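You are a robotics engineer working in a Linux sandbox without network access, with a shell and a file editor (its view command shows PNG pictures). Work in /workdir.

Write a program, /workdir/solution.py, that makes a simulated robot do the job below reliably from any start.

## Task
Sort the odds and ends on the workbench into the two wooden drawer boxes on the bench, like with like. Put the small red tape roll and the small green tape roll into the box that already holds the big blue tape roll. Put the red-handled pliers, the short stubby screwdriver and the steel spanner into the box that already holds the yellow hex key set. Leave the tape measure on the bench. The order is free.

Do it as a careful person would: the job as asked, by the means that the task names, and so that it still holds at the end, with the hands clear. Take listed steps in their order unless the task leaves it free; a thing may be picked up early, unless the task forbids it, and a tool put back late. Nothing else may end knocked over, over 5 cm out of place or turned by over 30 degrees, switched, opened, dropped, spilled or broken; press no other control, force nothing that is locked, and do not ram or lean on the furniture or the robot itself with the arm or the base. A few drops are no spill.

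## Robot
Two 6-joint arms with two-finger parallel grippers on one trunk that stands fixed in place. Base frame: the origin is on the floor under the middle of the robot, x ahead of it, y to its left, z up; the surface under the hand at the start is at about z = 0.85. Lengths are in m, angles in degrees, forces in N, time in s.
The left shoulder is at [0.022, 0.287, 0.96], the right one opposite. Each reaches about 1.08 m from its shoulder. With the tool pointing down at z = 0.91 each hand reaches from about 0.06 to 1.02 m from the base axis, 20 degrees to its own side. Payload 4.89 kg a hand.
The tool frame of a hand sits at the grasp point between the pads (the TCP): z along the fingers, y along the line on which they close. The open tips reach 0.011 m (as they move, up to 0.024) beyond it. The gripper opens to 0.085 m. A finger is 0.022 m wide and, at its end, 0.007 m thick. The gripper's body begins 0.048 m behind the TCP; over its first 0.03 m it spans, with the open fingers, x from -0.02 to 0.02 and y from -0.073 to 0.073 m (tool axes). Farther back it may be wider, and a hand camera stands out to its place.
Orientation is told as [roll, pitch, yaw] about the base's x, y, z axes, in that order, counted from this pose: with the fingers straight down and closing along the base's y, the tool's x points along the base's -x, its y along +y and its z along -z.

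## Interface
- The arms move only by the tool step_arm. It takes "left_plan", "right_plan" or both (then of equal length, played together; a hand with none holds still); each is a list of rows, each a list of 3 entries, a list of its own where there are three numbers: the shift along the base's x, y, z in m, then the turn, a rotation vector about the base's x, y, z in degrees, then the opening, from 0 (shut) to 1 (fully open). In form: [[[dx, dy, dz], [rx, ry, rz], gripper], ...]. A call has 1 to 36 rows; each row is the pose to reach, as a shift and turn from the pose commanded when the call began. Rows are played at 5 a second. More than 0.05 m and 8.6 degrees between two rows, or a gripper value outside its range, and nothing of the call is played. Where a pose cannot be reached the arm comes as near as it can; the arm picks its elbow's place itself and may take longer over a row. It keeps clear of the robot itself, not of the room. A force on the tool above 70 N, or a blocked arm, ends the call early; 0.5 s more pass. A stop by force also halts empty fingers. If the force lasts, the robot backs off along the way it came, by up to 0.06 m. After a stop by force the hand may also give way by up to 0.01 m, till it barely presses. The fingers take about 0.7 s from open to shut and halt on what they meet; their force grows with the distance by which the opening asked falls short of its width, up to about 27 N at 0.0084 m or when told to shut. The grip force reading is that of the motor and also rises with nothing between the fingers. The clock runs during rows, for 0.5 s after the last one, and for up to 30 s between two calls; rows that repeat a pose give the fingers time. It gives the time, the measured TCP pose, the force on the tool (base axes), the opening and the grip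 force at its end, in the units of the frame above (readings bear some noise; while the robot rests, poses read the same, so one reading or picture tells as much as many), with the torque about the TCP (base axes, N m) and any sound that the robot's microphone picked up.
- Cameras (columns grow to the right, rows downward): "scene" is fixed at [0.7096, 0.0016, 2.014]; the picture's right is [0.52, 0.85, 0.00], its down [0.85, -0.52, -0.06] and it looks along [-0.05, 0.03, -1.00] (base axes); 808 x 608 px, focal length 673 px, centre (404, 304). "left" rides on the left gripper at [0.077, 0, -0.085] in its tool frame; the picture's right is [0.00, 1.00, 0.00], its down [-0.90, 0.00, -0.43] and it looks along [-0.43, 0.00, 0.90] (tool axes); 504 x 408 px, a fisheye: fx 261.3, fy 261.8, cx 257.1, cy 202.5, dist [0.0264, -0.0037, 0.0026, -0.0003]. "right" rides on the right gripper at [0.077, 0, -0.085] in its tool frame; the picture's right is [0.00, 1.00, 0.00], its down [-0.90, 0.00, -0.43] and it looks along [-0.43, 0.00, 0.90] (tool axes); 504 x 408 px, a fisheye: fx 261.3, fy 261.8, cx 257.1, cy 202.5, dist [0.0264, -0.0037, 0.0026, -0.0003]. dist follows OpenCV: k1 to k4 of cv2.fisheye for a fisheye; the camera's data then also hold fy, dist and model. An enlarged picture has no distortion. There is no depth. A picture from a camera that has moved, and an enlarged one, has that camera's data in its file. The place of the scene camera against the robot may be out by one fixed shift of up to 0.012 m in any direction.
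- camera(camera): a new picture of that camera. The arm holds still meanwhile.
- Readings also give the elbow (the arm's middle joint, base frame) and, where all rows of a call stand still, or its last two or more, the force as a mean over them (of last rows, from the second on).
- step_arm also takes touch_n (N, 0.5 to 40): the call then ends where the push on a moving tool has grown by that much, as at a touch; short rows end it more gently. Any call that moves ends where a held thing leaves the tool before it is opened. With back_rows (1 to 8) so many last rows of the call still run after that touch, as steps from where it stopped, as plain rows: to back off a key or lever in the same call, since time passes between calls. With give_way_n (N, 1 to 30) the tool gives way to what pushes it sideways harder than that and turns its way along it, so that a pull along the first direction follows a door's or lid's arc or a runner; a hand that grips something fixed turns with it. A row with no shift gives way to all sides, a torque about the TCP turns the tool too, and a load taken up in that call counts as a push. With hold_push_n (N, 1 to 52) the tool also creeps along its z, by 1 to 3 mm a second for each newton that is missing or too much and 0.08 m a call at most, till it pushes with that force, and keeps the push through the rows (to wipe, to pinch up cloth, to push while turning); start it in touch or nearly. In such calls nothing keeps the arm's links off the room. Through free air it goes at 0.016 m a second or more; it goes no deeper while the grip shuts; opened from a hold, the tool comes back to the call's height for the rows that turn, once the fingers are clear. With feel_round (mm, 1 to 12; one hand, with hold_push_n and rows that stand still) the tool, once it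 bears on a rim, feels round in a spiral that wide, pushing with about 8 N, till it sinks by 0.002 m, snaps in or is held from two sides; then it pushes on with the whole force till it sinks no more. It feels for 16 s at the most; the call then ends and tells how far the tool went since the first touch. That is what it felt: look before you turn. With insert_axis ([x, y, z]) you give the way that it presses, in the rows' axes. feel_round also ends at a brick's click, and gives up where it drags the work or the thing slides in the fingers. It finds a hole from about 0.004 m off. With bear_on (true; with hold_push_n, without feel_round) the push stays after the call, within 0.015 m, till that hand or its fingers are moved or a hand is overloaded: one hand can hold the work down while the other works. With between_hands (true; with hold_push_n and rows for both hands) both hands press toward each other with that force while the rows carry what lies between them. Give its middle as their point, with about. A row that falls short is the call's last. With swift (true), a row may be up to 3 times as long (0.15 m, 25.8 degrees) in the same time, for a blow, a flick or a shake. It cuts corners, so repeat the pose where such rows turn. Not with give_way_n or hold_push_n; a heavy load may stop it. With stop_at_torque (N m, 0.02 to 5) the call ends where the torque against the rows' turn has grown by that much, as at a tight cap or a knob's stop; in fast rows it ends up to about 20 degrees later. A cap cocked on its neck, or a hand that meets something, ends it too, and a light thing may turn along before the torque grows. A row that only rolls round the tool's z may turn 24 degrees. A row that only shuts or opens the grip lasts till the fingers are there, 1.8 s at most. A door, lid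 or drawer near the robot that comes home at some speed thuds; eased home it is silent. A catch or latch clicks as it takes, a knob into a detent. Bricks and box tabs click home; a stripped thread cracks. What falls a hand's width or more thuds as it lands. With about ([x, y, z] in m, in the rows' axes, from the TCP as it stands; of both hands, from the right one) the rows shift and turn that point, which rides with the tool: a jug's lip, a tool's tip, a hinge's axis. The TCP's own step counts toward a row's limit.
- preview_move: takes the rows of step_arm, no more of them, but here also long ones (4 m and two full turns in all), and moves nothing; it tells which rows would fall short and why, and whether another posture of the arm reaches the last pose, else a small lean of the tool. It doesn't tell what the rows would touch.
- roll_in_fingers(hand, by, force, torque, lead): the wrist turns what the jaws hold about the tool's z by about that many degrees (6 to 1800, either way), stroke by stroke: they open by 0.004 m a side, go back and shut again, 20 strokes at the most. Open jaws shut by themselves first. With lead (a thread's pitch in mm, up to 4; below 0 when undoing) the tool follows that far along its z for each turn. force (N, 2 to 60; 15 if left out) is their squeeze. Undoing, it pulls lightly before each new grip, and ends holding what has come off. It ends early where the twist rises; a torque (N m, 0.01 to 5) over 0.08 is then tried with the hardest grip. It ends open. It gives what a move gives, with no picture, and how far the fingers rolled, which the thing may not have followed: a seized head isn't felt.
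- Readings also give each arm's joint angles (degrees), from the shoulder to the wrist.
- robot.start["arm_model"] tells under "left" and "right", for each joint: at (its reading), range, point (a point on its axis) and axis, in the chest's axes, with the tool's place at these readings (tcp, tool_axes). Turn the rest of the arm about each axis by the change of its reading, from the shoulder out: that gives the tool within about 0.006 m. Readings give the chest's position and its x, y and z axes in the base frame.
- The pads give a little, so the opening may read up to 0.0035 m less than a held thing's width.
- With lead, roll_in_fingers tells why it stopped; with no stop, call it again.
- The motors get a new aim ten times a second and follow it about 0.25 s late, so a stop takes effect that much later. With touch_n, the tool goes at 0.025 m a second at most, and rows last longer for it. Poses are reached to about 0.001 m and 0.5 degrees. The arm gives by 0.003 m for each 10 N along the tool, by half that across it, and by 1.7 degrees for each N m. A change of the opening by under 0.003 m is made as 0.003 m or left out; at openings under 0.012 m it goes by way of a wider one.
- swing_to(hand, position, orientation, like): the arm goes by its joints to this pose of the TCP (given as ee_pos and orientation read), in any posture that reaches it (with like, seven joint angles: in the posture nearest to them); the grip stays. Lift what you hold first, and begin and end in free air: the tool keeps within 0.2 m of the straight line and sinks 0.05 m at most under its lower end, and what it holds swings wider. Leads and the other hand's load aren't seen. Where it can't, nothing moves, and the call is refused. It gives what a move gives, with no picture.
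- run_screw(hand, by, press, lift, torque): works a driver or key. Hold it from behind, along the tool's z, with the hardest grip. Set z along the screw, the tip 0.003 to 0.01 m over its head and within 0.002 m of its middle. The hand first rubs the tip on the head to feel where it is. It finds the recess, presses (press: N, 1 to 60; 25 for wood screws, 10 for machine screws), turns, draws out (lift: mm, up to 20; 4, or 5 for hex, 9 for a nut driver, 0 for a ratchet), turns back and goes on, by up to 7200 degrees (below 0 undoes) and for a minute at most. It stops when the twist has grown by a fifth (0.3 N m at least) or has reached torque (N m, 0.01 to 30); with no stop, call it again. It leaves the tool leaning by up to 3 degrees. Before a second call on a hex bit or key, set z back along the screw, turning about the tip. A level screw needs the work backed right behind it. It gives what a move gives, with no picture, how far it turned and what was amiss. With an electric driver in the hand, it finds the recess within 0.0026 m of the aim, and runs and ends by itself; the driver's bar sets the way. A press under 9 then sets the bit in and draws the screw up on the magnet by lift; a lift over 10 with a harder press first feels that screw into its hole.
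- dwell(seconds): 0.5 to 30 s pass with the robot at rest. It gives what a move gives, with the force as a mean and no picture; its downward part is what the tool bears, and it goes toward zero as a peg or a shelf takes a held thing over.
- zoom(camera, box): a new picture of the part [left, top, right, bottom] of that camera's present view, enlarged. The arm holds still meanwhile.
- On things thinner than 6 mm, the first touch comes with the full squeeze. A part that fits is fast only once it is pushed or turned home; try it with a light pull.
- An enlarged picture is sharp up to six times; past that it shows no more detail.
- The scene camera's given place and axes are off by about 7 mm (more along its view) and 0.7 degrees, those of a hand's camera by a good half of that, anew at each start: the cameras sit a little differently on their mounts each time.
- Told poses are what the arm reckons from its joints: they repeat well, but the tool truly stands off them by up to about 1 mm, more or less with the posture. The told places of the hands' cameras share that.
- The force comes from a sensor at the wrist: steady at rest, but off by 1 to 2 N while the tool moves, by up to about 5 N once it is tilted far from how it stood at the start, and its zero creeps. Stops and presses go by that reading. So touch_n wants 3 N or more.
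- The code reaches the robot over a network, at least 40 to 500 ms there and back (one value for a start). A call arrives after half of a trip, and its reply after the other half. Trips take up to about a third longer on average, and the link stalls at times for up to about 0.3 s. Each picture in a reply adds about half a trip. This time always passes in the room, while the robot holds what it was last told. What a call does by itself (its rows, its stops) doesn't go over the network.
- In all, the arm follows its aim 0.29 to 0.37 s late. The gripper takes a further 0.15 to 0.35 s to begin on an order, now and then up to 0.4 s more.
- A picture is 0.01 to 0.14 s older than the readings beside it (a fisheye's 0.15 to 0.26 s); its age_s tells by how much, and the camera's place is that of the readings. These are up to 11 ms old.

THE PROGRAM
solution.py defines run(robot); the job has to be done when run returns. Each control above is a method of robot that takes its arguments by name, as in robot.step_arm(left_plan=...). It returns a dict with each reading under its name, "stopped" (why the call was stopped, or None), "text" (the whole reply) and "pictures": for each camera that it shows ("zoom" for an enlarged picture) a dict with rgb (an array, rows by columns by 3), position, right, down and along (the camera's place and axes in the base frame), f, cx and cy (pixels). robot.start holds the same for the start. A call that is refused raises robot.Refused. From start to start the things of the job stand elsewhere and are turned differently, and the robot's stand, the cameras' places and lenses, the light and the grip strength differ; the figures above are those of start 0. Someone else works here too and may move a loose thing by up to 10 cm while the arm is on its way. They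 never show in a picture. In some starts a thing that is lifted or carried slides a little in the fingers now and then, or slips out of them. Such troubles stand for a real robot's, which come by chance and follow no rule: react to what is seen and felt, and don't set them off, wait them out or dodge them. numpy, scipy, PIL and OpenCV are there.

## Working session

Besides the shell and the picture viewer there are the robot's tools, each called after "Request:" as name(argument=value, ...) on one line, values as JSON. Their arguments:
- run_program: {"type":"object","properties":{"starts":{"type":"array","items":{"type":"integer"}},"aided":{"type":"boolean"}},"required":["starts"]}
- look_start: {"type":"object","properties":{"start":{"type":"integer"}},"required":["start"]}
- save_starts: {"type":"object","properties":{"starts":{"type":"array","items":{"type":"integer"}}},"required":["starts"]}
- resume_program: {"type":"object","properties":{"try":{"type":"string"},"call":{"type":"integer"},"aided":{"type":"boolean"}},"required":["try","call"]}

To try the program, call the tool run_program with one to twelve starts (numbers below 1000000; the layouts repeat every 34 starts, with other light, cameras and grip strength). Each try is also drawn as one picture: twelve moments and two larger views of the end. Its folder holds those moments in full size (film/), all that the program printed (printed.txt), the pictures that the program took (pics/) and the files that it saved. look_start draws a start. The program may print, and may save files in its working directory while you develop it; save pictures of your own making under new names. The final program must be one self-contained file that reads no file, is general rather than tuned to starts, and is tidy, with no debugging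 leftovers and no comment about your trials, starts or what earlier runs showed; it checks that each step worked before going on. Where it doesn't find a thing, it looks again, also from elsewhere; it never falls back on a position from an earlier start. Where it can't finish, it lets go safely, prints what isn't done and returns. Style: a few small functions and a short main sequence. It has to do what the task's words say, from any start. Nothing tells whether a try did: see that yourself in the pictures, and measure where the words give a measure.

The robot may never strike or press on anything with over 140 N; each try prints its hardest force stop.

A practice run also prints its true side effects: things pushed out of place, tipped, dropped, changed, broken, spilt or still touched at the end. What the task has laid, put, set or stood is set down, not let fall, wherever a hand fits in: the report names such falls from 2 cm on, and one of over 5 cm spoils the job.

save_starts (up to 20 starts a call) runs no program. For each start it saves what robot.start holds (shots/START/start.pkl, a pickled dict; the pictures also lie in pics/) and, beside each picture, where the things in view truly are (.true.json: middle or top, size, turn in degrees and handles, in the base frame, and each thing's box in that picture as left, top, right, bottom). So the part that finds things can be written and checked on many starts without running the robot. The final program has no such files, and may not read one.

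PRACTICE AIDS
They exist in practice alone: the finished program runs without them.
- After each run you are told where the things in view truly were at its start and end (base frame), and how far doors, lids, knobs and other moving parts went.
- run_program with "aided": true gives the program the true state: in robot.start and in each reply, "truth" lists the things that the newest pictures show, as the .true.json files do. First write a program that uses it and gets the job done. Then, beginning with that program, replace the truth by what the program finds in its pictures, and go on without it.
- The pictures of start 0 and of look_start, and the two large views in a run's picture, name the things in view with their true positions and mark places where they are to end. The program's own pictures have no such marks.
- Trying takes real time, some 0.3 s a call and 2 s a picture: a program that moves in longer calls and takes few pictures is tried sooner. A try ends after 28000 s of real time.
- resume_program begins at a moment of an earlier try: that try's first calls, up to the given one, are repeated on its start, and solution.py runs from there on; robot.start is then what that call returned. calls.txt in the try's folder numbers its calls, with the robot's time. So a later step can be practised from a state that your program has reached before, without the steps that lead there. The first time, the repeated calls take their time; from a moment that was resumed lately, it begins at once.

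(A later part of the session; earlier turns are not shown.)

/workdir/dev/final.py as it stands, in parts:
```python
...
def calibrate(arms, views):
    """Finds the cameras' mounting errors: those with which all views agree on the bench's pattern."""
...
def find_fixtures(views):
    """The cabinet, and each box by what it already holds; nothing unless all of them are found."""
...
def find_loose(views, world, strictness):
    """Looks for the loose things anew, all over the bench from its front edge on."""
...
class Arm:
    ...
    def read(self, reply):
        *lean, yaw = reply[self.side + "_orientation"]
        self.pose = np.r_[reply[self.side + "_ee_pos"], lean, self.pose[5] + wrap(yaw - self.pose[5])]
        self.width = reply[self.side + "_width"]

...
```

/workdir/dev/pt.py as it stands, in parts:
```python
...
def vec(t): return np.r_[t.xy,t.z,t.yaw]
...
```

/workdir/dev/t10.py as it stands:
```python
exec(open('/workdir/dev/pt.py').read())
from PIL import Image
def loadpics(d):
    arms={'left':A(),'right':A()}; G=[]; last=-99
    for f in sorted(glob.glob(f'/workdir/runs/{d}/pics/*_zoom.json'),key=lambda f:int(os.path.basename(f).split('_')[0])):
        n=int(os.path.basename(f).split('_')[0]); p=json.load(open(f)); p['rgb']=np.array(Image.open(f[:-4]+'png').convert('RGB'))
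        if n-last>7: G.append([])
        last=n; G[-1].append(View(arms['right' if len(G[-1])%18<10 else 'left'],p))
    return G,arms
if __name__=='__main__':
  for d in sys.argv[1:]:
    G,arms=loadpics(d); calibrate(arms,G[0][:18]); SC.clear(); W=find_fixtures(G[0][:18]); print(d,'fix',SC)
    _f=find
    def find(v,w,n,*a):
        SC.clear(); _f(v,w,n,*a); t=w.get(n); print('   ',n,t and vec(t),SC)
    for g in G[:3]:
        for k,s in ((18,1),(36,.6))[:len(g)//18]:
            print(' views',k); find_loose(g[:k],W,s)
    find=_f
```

View /tmp/a.png

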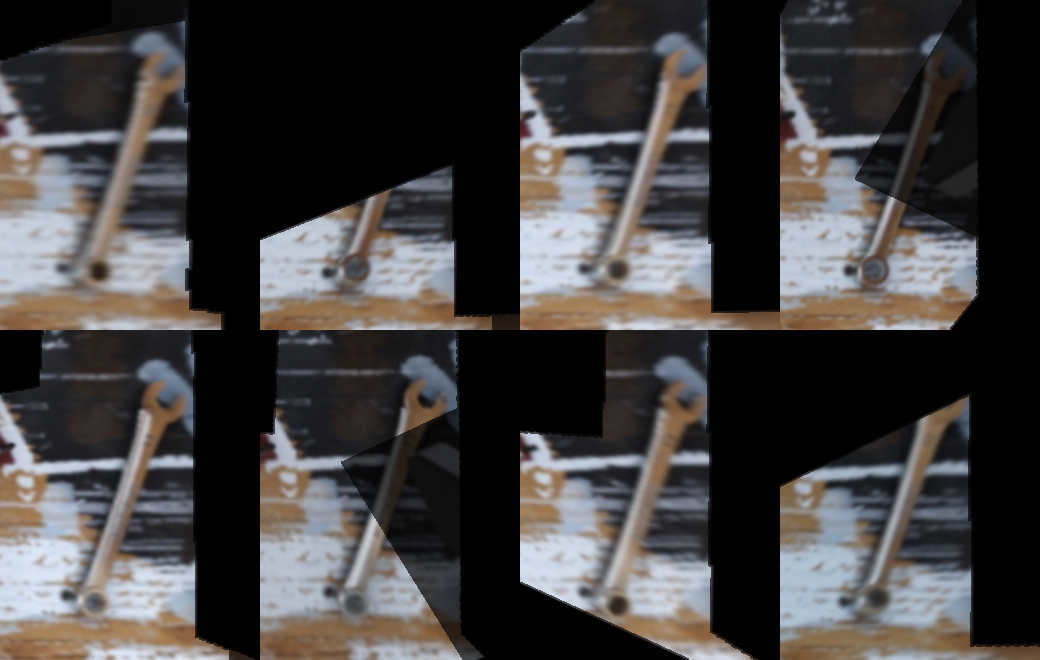

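Request:
run_program(starts=[30,31,32,33,54,55,56,57,58,59])

```text
start 30: the program ran to its end; ended at 698 s after 294 calls; force stops 0; side effects: none; picture: runs/021_start30/film.png
truly, at the start (base frame, m): insulating tape middle [0.769, -0.047, 0.859], turned -72.0 degrees; drawer box middle [0.831, 0.344, 0.89], turned -90.0 degrees; insulating tape middle [0.565, -0.064, 0.859], turned -99.0 degrees; pliers middle [0.664, -0.38, 0.858], turned 75.0 degrees; drawer box middle [0.833, 0.128, 0.89], turned -89.0 degrees; stubby screwdriver middle [0.706, -0.154, 0.866], turned -65.0 degrees; spanner middle [0.816, -0.415, 0.854], turned -173.0 degrees; tape measure middle [0.74, -0.34, 0.883], turned -90.0 degrees
truly, at the end (base frame, m): insulating tape middle [0.781, 0.305, 0.865], turned -46.0 degrees; drawer box middle [0.831, 0.344, 0.89], turned -90.0 degrees; insulating tape middle [0.781, 0.38, 0.865], turned 170.0 degrees; pliers middle [0.808, 0.123, 0.864], turned 2.0 degrees; drawer box middle [0.833, 0.128, 0.89], turned -89.0 degrees; stubby screwdriver middle [0.758, 0.073, 0.872], turned -4.0 degrees; spanner middle [0.792, 0.179, 0.86], turned -174.0 degrees; drawer front middle [0.473, 0.594, 0.955], turned -90.0 degrees; drawer front middle [0.453, 0.602, 0.955], turned -90.0 degrees; drawer front middle [0.576, 0.592, 0.942], turned -90.0 degrees; drawer front middle [0.634, 0.592, 0.958], turned -90.0 degrees

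start 31: the program ran to its end; ended at 742 s after 299 calls; force stops 0; side effects: none; picture: runs/021_start31/film.png
truly, at the start (base frame, m): insulating tape middle [0.516, -0.017, 0.859], turned 69.0 degrees; drawer box middle [0.781, 0.294, 0.89], turned -90.0 degrees; insulating tape middle [0.881, -0.12, 0.859], turned 22.0 degrees; pliers middle [0.56, -0.418, 0.858], turned -172.0 degrees; drawer box middle [0.783, 0.078, 0.89], turned -89.0 degrees; stubby screwdriver middle [0.656, -0.246, 0.866], turned -44.0 degrees; spanner middle [0.814, -0.312, 0.854], turned -115.0 degrees; tape measure middle [0.69, -0.39, 0.883], turned -90.0 degrees
truly, at the end (base frame, m): insulating tape middle [0.725, 0.257, 0.865], turned -26.0 degrees; drawer box middle [0.781, 0.294, 0.89], turned -90.0 degrees; insulating tape middle [0.729, 0.335, 0.865], turned 131.0 degrees; pliers middle [0.743, 0.086, 0.864], turned -179.0 degrees; drawer box middle [0.783, 0.078, 0.89], turned -89.0 degrees; stubby screwdriver middle [0.718, 0.025, 0.872], turned -3.0 degrees; spanner middle [0.748, 0.129, 0.86], turned -177.0 degrees; drawer front middle [0.423, 0.544, 0.955], turned -90.0 degrees; drawer front middle [0.403, 0.552, 0.955], turned -90.0 degrees; drawer front middle [0.526, 0.542, 0.942], turned -90.0 degrees; drawer front middle [0.584, 0.542, 0.958], turned -90.0 degrees; cabinet door middle [0.713, 0.54, 1.035], turned -90.0 degrees; cabinet door middle [0.732, 0.546, 1.036], turned -90.0 degrees

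start 32: the program ran to its end; ended at 878 s after 340 calls; force stops 0; side effects: none; picture: runs/021_start32/film.png
truly, at the start (base frame, m): insulating tape middle [0.481, -0.154, 0.859], turned 76.0 degrees; drawer box middle [0.781, 0.294, 0.89], turned -90.0 degrees; insulating tape middle [0.874, -0.081, 0.859], turned 21.0 degrees; pliers middle [0.559, -0.333, 0.858], turned -89.0 degrees; drawer box middle [0.783, 0.078, 0.89], turned -89.0 degrees; stubby screwdriver middle [0.667, -0.301, 0.866], turned 170.0 degrees; spanner middle [0.746, -0.281, 0.854], turned 91.0 degrees; tape measure middle [0.69, -0.39, 0.883], turned -90.0 degrees
truly, at the end (base frame, m): insulating tape middle [0.724, 0.257, 0.865], turned -25.0 degrees; drawer box middle [0.781, 0.294, 0.89], turned -90.0 degrees; insulating tape middle [0.737, 0.338, 0.865], turned 61.0 degrees; pliers middle [0.748, 0.069, 0.864], turned 2.0 degrees; drawer box middle [0.783, 0.078, 0.89], turned -89.0 degrees; stubby screwdriver middle [0.79, 0.034, 0.872], turned -179.0 degrees; spanner middle [0.741, 0.131, 0.86], turned -178.0 degrees; drawer front middle [0.423, 0.544, 0.955], turned -90.0 degrees; drawer front middle [0.403, 0.552, 0.955], turned -90.0 degrees; drawer front middle [0.527, 0.542, 0.942], turned -90.0 degrees; drawer front middle [0.584, 0.542, 0.958], turned -90.0 degrees; cabinet door middle [0.713, 0.54, 1.035], turned -90.0 degrees; cabinet door middle [0.732, 0.546, 1.036], turned -90.0 degrees; tape measure middle [0.69, -0.39, 0.883], turned -90.0 degrees
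screwdriver: the fingers did not get down beside it

start 33: the program ran to its end; ended at 769 s after 296 calls; force stops 0; side effects: none; picture: runs/021_start33/film.png
truly, at the start (base frame, m): insulating tape middle [0.536, 0.129, 0.859], turned 71.0 degrees; drawer box middle [0.781, 0.294, 0.89], turned -90.0 degrees; insulating tape middle [0.715, -0.131, 0.859], turned -29.0 degrees; pliers middle [0.571, -0.257, 0.858], turned -97.0 degrees; drawer box middle [0.783, 0.078, 0.89], turned -89.0 degrees; stubby screwdriver middle [0.766, -0.255, 0.866], turned -173.0 degrees; spanner middle [0.821, -0.442, 0.854], turned 78.0 degrees; tape measure middle [0.69, -0.39, 0.883], turned -90.0 degrees; drawer front middle [0.584, 0.542, 0.958], turned -90.0 degrees; cabinet door middle [0.713, 0.54, 1.035], turned -90.0 degrees; drawer front middle [0.526, 0.542, 0.942], turned -90.0 degrees; drawer front middle [0.423, 0.544, 0.955], turned -90.0 degrees; cabinet door middle [0.732, 0.546, 1.036], turned -90.0 degrees
truly, at the end (base frame, m): insulating tape middle [0.729, 0.256, 0.865], turned 164.0 degrees; drawer box middle [0.781, 0.294, 0.89], turned -90.0 degrees; insulating tape middle [0.727, 0.335, 0.865], turned -83.0 degrees; pliers middle [0.742, 0.089, 0.864], turned 178.0 degrees; drawer box middle [0.783, 0.078, 0.89], turned -89.0 degrees; stubby screwdriver middle [0.793, 0.025, 0.872], turned 178.0 degrees; spanner middle [0.734, 0.133, 0.86], turned -180.0 degrees; drawer front middle [0.423, 0.544, 0.955], turned -90.0 degrees; drawer front middle [0.403, 0.552, 0.955], turned -90.0 degrees; drawer front middle [0.526, 0.542, 0.942], turned -90.0 degrees; drawer front middle [0.584, 0.542, 0.958], turned -90.0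 degrees; cabinet door middle [0.713, 0.54, 1.035], turned -90.0 degrees; cabinet door middle [0.732, 0.546, 1.036], turned -90.0 degrees

start 54: the program ran to its end; ended at 823 s after 343 calls; force stops 0; side effects: none; picture: runs/021_start54/film.png
truly, at the start (base frame, m): insulating tape middle [0.568, -0.167, 0.859], turned -118.0 degrees; drawer box middle [0.831, 0.244, 0.89], turned -90.0 degrees; insulating tape middle [0.92, -0.175, 0.859], turned -168.0 degrees; pliers middle [0.625, -0.415, 0.858], turned 86.0 degrees; drawer box middle [0.833, 0.028, 0.89], turned -89.0 degrees; stubby screwdriver middle [0.718, -0.308, 0.866], turned -105.0 degrees; spanner middle [0.801, -0.249, 0.854], turned -93.0 degrees; tape measure middle [0.74, -0.44, 0.883], turned -90.0 degrees; drawer front middle [0.473, 0.494, 0.955], turned -90.0 degrees
truly, at the end (base frame, m): insulating tape middle [0.775, 0.208, 0.865], turned 147.0 degrees; drawer box middle [0.831, 0.244, 0.89], turned -90.0 degrees; insulating tape middle [0.779, 0.287, 0.865], turned -59.0 degrees; pliers middle [0.798, 0.019, 0.864], turned 1.0 degrees; drawer box middle [0.833, 0.028, 0.89], turned -89.0 degrees; stubby screwdriver middle [0.84, -0.023, 0.872], turned -175.0 degrees; spanner middle [0.803, 0.081, 0.86], turned -178.0 degrees; drawer front middle [0.453, 0.502, 0.955], turned -90.0 degrees; drawer front middle [0.473, 0.494, 0.955], turned -90.0 degrees; drawer front middle [0.577, 0.492, 0.942], turned -90.0 degrees; drawer front middle [0.634, 0.492, 0.958], turned -90.0 degrees; cabinet door middle [0.763, 0.49, 1.035], turned -90.0 degrees
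red tape: the fingers did not get down beside it

start 55: the program ran to its end; ended at 830 s after 344 calls; force stops 0; side effects: none; picture: runs/021_start55/film.png
truly, at the start (base frame, m): insulating tape middle [0.532, 0.121, 0.859], turned -143.0 degrees; drawer box middle [0.781, 0.344, 0.89], turned -90.0 degrees; insulating tape middle [0.837, -0.046, 0.859], turned 177.0 degrees; pliers middle [0.618, -0.412, 0.858], turned 106.0 degrees; drawer box middle [0.783, 0.128, 0.89], turned -89.0 degrees; stubby screwdriver middle [0.643, -0.172, 0.866], turned -173.0 degrees; spanner middle [0.807, -0.244, 0.854], turned 65.0 degrees; tape measure middle [0.69, -0.34, 0.883], turned -90.0 degrees; drawer front middle [0.584, 0.592, 0.958], turned -90.0 degrees; drawer front middle [0.526, 0.592, 0.942], turned -90.0 degrees; cabinet door middle [0.713, 0.59, 1.035], turned -90.0 degrees; drawer front middle [0.423, 0.594, 0.955], turned -90.0 degrees
truly, at the end (base frame, m): insulating tape middle [0.73, 0.306, 0.865], turned 161.0 degrees; drawer box middle [0.781, 0.344, 0.89], turned -90.0 degrees; insulating tape middle [0.73, 0.387, 0.865], turned -131.0 degrees; pliers middle [0.74, 0.141, 0.864], turned -179.0 degrees; drawer box middle [0.783, 0.128, 0.89], turned -89.0 degrees; stubby screwdriver middle [0.776, 0.081, 0.872], turned -177.0 degrees; spanner middle [0.748, 0.181, 0.86], turned 3.0 degrees; drawer front middle [0.423, 0.594, 0.955], turned -90.0 degrees; drawer front middle [0.403, 0.602, 0.955], turned -90.0 degrees; drawer front middle [0.526, 0.592, 0.942], turned -90.0 degrees; drawer front middle [0.584, 0.592, 0.958], turned -90.0 degrees; cabinet door middle [0.713, 0.59, 1.035], turned -90.0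 degrees
spanner: stopped in row 5 (right hand): the held thing left the tool; the commanded pose is now the measured one

start 56: the program ran to its end; ended at 714 s after 298 calls; force stops 0; side effects: none; picture: runs/021_start56/film.png
truly, at the start (base frame, m): insulating tape middle [0.682, -0.161, 0.859], turned -69.0 degrees; drawer box middle [0.831, 0.244, 0.89], turned -90.0 degrees; insulating tape middle [0.684, -0.274, 0.859], turned 5.0 degrees; pliers middle [0.614, -0.505, 0.858], turned -138.0 degrees; drawer box middle [0.833, 0.028, 0.89], turned -89.0 degrees; stubby screwdriver middle [0.744, -0.358, 0.866], turned -14.0 degrees; spanner middle [0.87, -0.332, 0.854], turned -70.0 degrees; tape measure middle [0.74, -0.44, 0.883], turned -90.0 degrees
truly, at the end (base frame, m): insulating tape middle [0.775, 0.211, 0.865], turned -144.0 degrees; drawer box middle [0.831, 0.244, 0.89], turned -90.0 degrees; insulating tape middle [0.78, 0.288, 0.865], turned -133.0 degrees; pliers middle [0.789, 0.037, 0.864], turned 179.0 degrees; drawer box middle [0.833, 0.028, 0.89], turned -89.0 degrees; stubby screwdriver middle [0.763, -0.032, 0.872], turned -14.0 degrees; spanner middle [0.806, 0.082, 0.86], turned 2.0 degrees; drawer front middle [0.453, 0.502, 0.955], turned -90.0 degrees; drawer front middle [0.473, 0.494, 0.955], turned -90.0 degrees; drawer front middle [0.576, 0.492, 0.942], turned -90.0 degrees; drawer front middle [0.634, 0.492, 0.958], turned -90.0 degrees; cabinet door middle [0.763, 0.49, 1.035], turned -90.0 degrees

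start 57: the program ran to its end; ended at 723 s after 299 calls; force stops 0; side effects: none; picture: runs/021_start57/film.png
truly, at the start (base frame, m): insulating tape middle [0.523, -0.002, 0.859], turned 93.0 degrees; drawer box middle [0.781, 0.294, 0.89], turned -90.0 degrees; insulating tape middle [0.594, -0.147, 0.859], turned -166.0 degrees; pliers middle [0.562, -0.304, 0.858], turned 134.0 degrees; drawer box middle [0.783, 0.078, 0.89], turned -89.0 degrees; stubby screwdriver middle [0.747, -0.406, 0.866], turned 96.0 degrees; spanner middle [0.67, -0.207, 0.854], turned 90.0 degrees; tape measure middle [0.69, -0.39, 0.883], turned -90.0 degrees
truly, at the end (base frame, m): insulating tape middle [0.725, 0.258, 0.865], turned 2.0 degrees; drawer box middle [0.781, 0.294, 0.89], turned -90.0 degrees; insulating tape middle [0.727, 0.335, 0.865], turned 85.0 degrees; pliers middle [0.739, 0.085, 0.864], turned -179.0 degrees; drawer box middle [0.783, 0.078, 0.89], turned -89.0 degrees; stubby screwdriver middle [0.729, 0.014, 0.872], turned -15.0 degrees; spanner middle [0.747, 0.133, 0.86], turned 1.0 degrees; drawer front middle [0.423, 0.544, 0.955], turned -90.0 degrees; drawer front middle [0.403, 0.552, 0.955], turned -90.0 degrees; drawer front middle [0.526, 0.542, 0.942], turned -90.0 degrees; drawer front middle [0.584, 0.542, 0.958], turned -90.0 degrees; cabinet door middle [0.713, 0.54, 1.035], turned -90.0 degrees; cabinet door middle [0.732, 0.546, 1.036], turned -90.0 degrees

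start 58: the program ran to its end; ended at 666 s after 299 calls; force stops 0; side effects: none; picture: runs/021_start58/film.png
truly, at the start (base frame, m): insulating tape middle [0.565, -0.144, 0.859], turned -86.0 degrees; drawer box middle [0.831, 0.294, 0.89], turned -90.0 degrees; insulating tape middle [0.946, -0.101, 0.859], turned 90.0 degrees; pliers middle [0.615, -0.388, 0.858], turned -10.0 degrees; drawer box middle [0.833, 0.078, 0.89], turned -89.0 degrees; stubby screwdriver middle [0.731, -0.264, 0.866], turned -171.0 degrees; spanner middle [0.871, -0.248, 0.854], turned 87.0 degrees; tape measure middle [0.74, -0.39, 0.883], turned -90.0 degrees
truly, at the end (base frame, m): insulating tape middle [0.783, 0.258, 0.865], turned 177.0 degrees; drawer box middle [0.831, 0.294, 0.89], turned -90.0 degrees; insulating tape middle [0.78, 0.34, 0.865], turned 156.0 degrees; pliers middle [0.791, 0.065, 0.864], turned 2.0 degrees; drawer box middle [0.833, 0.078, 0.89], turned -89.0 degrees; stubby screwdriver middle [0.834, 0.028, 0.872], turned -178.0 degrees; spanner middle [0.787, 0.129, 0.86], turned -176.0 degrees; drawer front middle [0.473, 0.544, 0.955], turned -90.0 degrees; drawer front middle [0.453, 0.552, 0.955], turned -90.0 degrees; drawer front middle [0.577, 0.542, 0.942], turned -90.0 degrees; drawer front middle [0.634, 0.542, 0.958], turned -90.0 degrees

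start 59: the program ran to its end; ended at 767 s after 299 calls; force stops 0; side effects: none; picture: runs/021_start59/film.png
truly, at the start (base frame, m): insulating tape middle [0.519, -0.069, 0.859], turned 36.0 degrees; drawer box middle [0.781, 0.294, 0.89], turned -90.0 degrees; insulating tape middle [0.731, -0.296, 0.859], turned -161.0 degrees; pliers middle [0.576, -0.298, 0.858], turned -96.0 degrees; drawer box middle [0.783, 0.078, 0.89], turned -89.0 degrees; stubby screwdriver middle [0.602, -0.467, 0.866], turned 145.0 degrees; spanner middle [0.809, -0.214, 0.854], turned -88.0 degrees; tape measure middle [0.69, -0.39, 0.883], turned -90.0 degrees
truly, at the end (base frame, m): insulating tape middle [0.721, 0.257, 0.865], turned -61.0 degrees; drawer box middle [0.781, 0.294, 0.89], turned -90.0 degrees; insulating tape middle [0.731, 0.333, 0.865], turned 23.0 degrees; pliers middle [0.741, 0.063, 0.864], turned 0.0 degrees; drawer box middle [0.783, 0.078, 0.89], turned -89.0 degrees; stubby screwdriver middle [0.771, 0.038, 0.872], turned 168.0 degrees; spanner middle [0.758, 0.132, 0.86], turned -171.0 degrees; drawer front middle [0.423, 0.544, 0.955], turned -90.0 degrees; drawer front middle [0.403, 0.552, 0.955], turned -90.0 degrees; drawer front middle [0.526, 0.542, 0.942], turned -90.0 degrees; drawer front middle [0.584, 0.542, 0.958], turned -90.0 degrees; cabinet door middle [0.713, 0.54, 1.035], turned -90.0 degrees; cabinet door middle [0.732, 0.546, 1.036], turned -90.0 degrees
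```

```bash
cd /workdir/dev && cmp final.py ../solution.py && cmp final.py ../runs/021_start59/solution.py && grep -nE "open\(|pickle|truth|DEV|trial|start [0-9]" ../solution.py; cat > t12.py <<'E'
__name__='x'; exec(open('/workdir/dev/t10.py').read())
for d,n,k in (('020_start20','red tape',0),('020_start23','red tape',0),('020_start24','red tape',0),('020_start25','screwdriver',2),('020_start26','spanner',3),('021_start32','screwdriver',2),('021_start54','red tape',0),('019_start84','screwdriver',2),('019_start86','green tape',1)):
    G,arms=loadpics(d); calibrate(arms,G[0][:18]); W=find_fixtures(G[0][:18]); P=[]
    for g in G[k:k+2]:
        find_loose(g,W,.6); P.append(vec(W[n]))
    print(d,n,P[0],P[1],'moved %.3f'%np.linalg.norm(P[0][:2]-P[1][:2]),flush=True)
E
python t12.py; python - <<'E'
from PIL import Image, ImageDraw
import glob
S=[('020',s) for s in range(20,30)]+[('021',s) for s in (30,31,32,33,54,55,56,57,58,59)]
im=Image.new('RGB',(5*400,4*300))
for i,(b,s) in enumerate(S):
    t=Image.open(sorted(glob.glob(f'/workdir/runs/{b}_start{s}/film/*.png'))[-1]).convert('RGB').resize((400,300),Image.LANCZOS); ImageDraw.Draw(t).text((4,4),str(s),fill='yellow'); im.paste(t,(i%5*400,i//5*300))
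im.save('/tmp/ends.png')
E
```

```text
020_start20 red tape [ 0.567 -0.166  0.85   0.   ] [ 0.652 -0.177  0.85   0.   ] moved 0.086
020_start23 red tape [ 0.522 -0.001  0.85   0.   ] [ 0.493 -0.048  0.85   0.   ] moved 0.055
020_start24 red tape [ 0.564 -0.145  0.85   0.   ] [ 0.587 -0.221  0.85   0.   ] moved 0.079
020_start25 screwdriver [  0.603  -0.468   0.85  144.75 ] [  0.673  -0.464   0.85  132.   ] moved 0.070
020_start26 spanner [   0.815   -0.162    0.85  -108.621] [   0.819   -0.218    0.85  -109.724] moved 0.056
021_start32 screwdriver [  0.667  -0.301   0.85  170.25 ] [  0.651  -0.254   0.85  171.375] moved 0.050
021_start54 red tape [ 0.567 -0.167  0.85   0.   ] [ 0.586 -0.23   0.85   0.   ] moved 0.066
019_start84 screwdriver [  0.784  -0.389   0.85  168.75 ] [  0.74   -0.413   0.85  163.125] moved 0.050
019_start86 green tape [0.528 0.    0.85  0.   ] [0.503 0.049 0.85  0.   ] moved 0.055
```

View /tmp/ends.png

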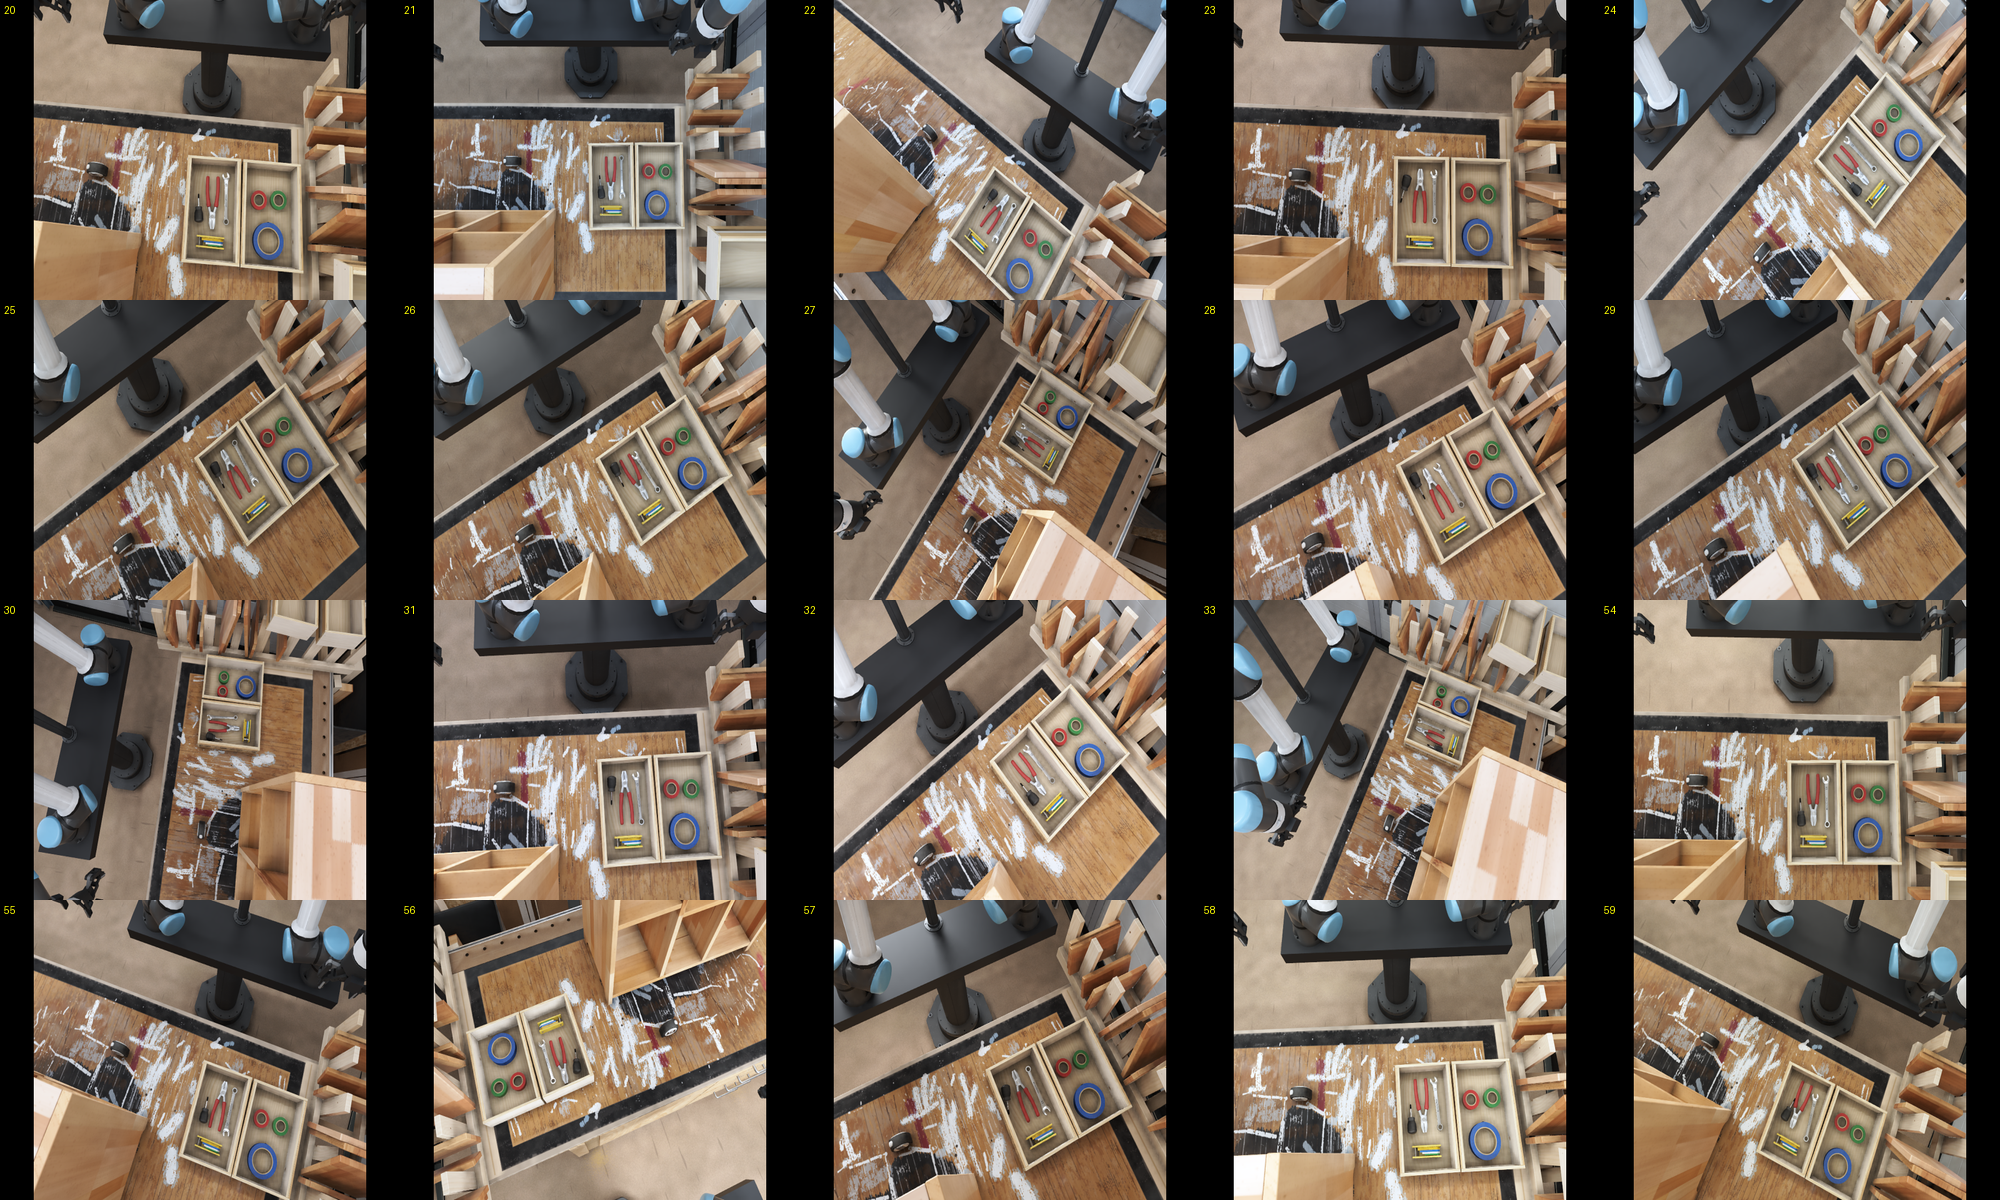

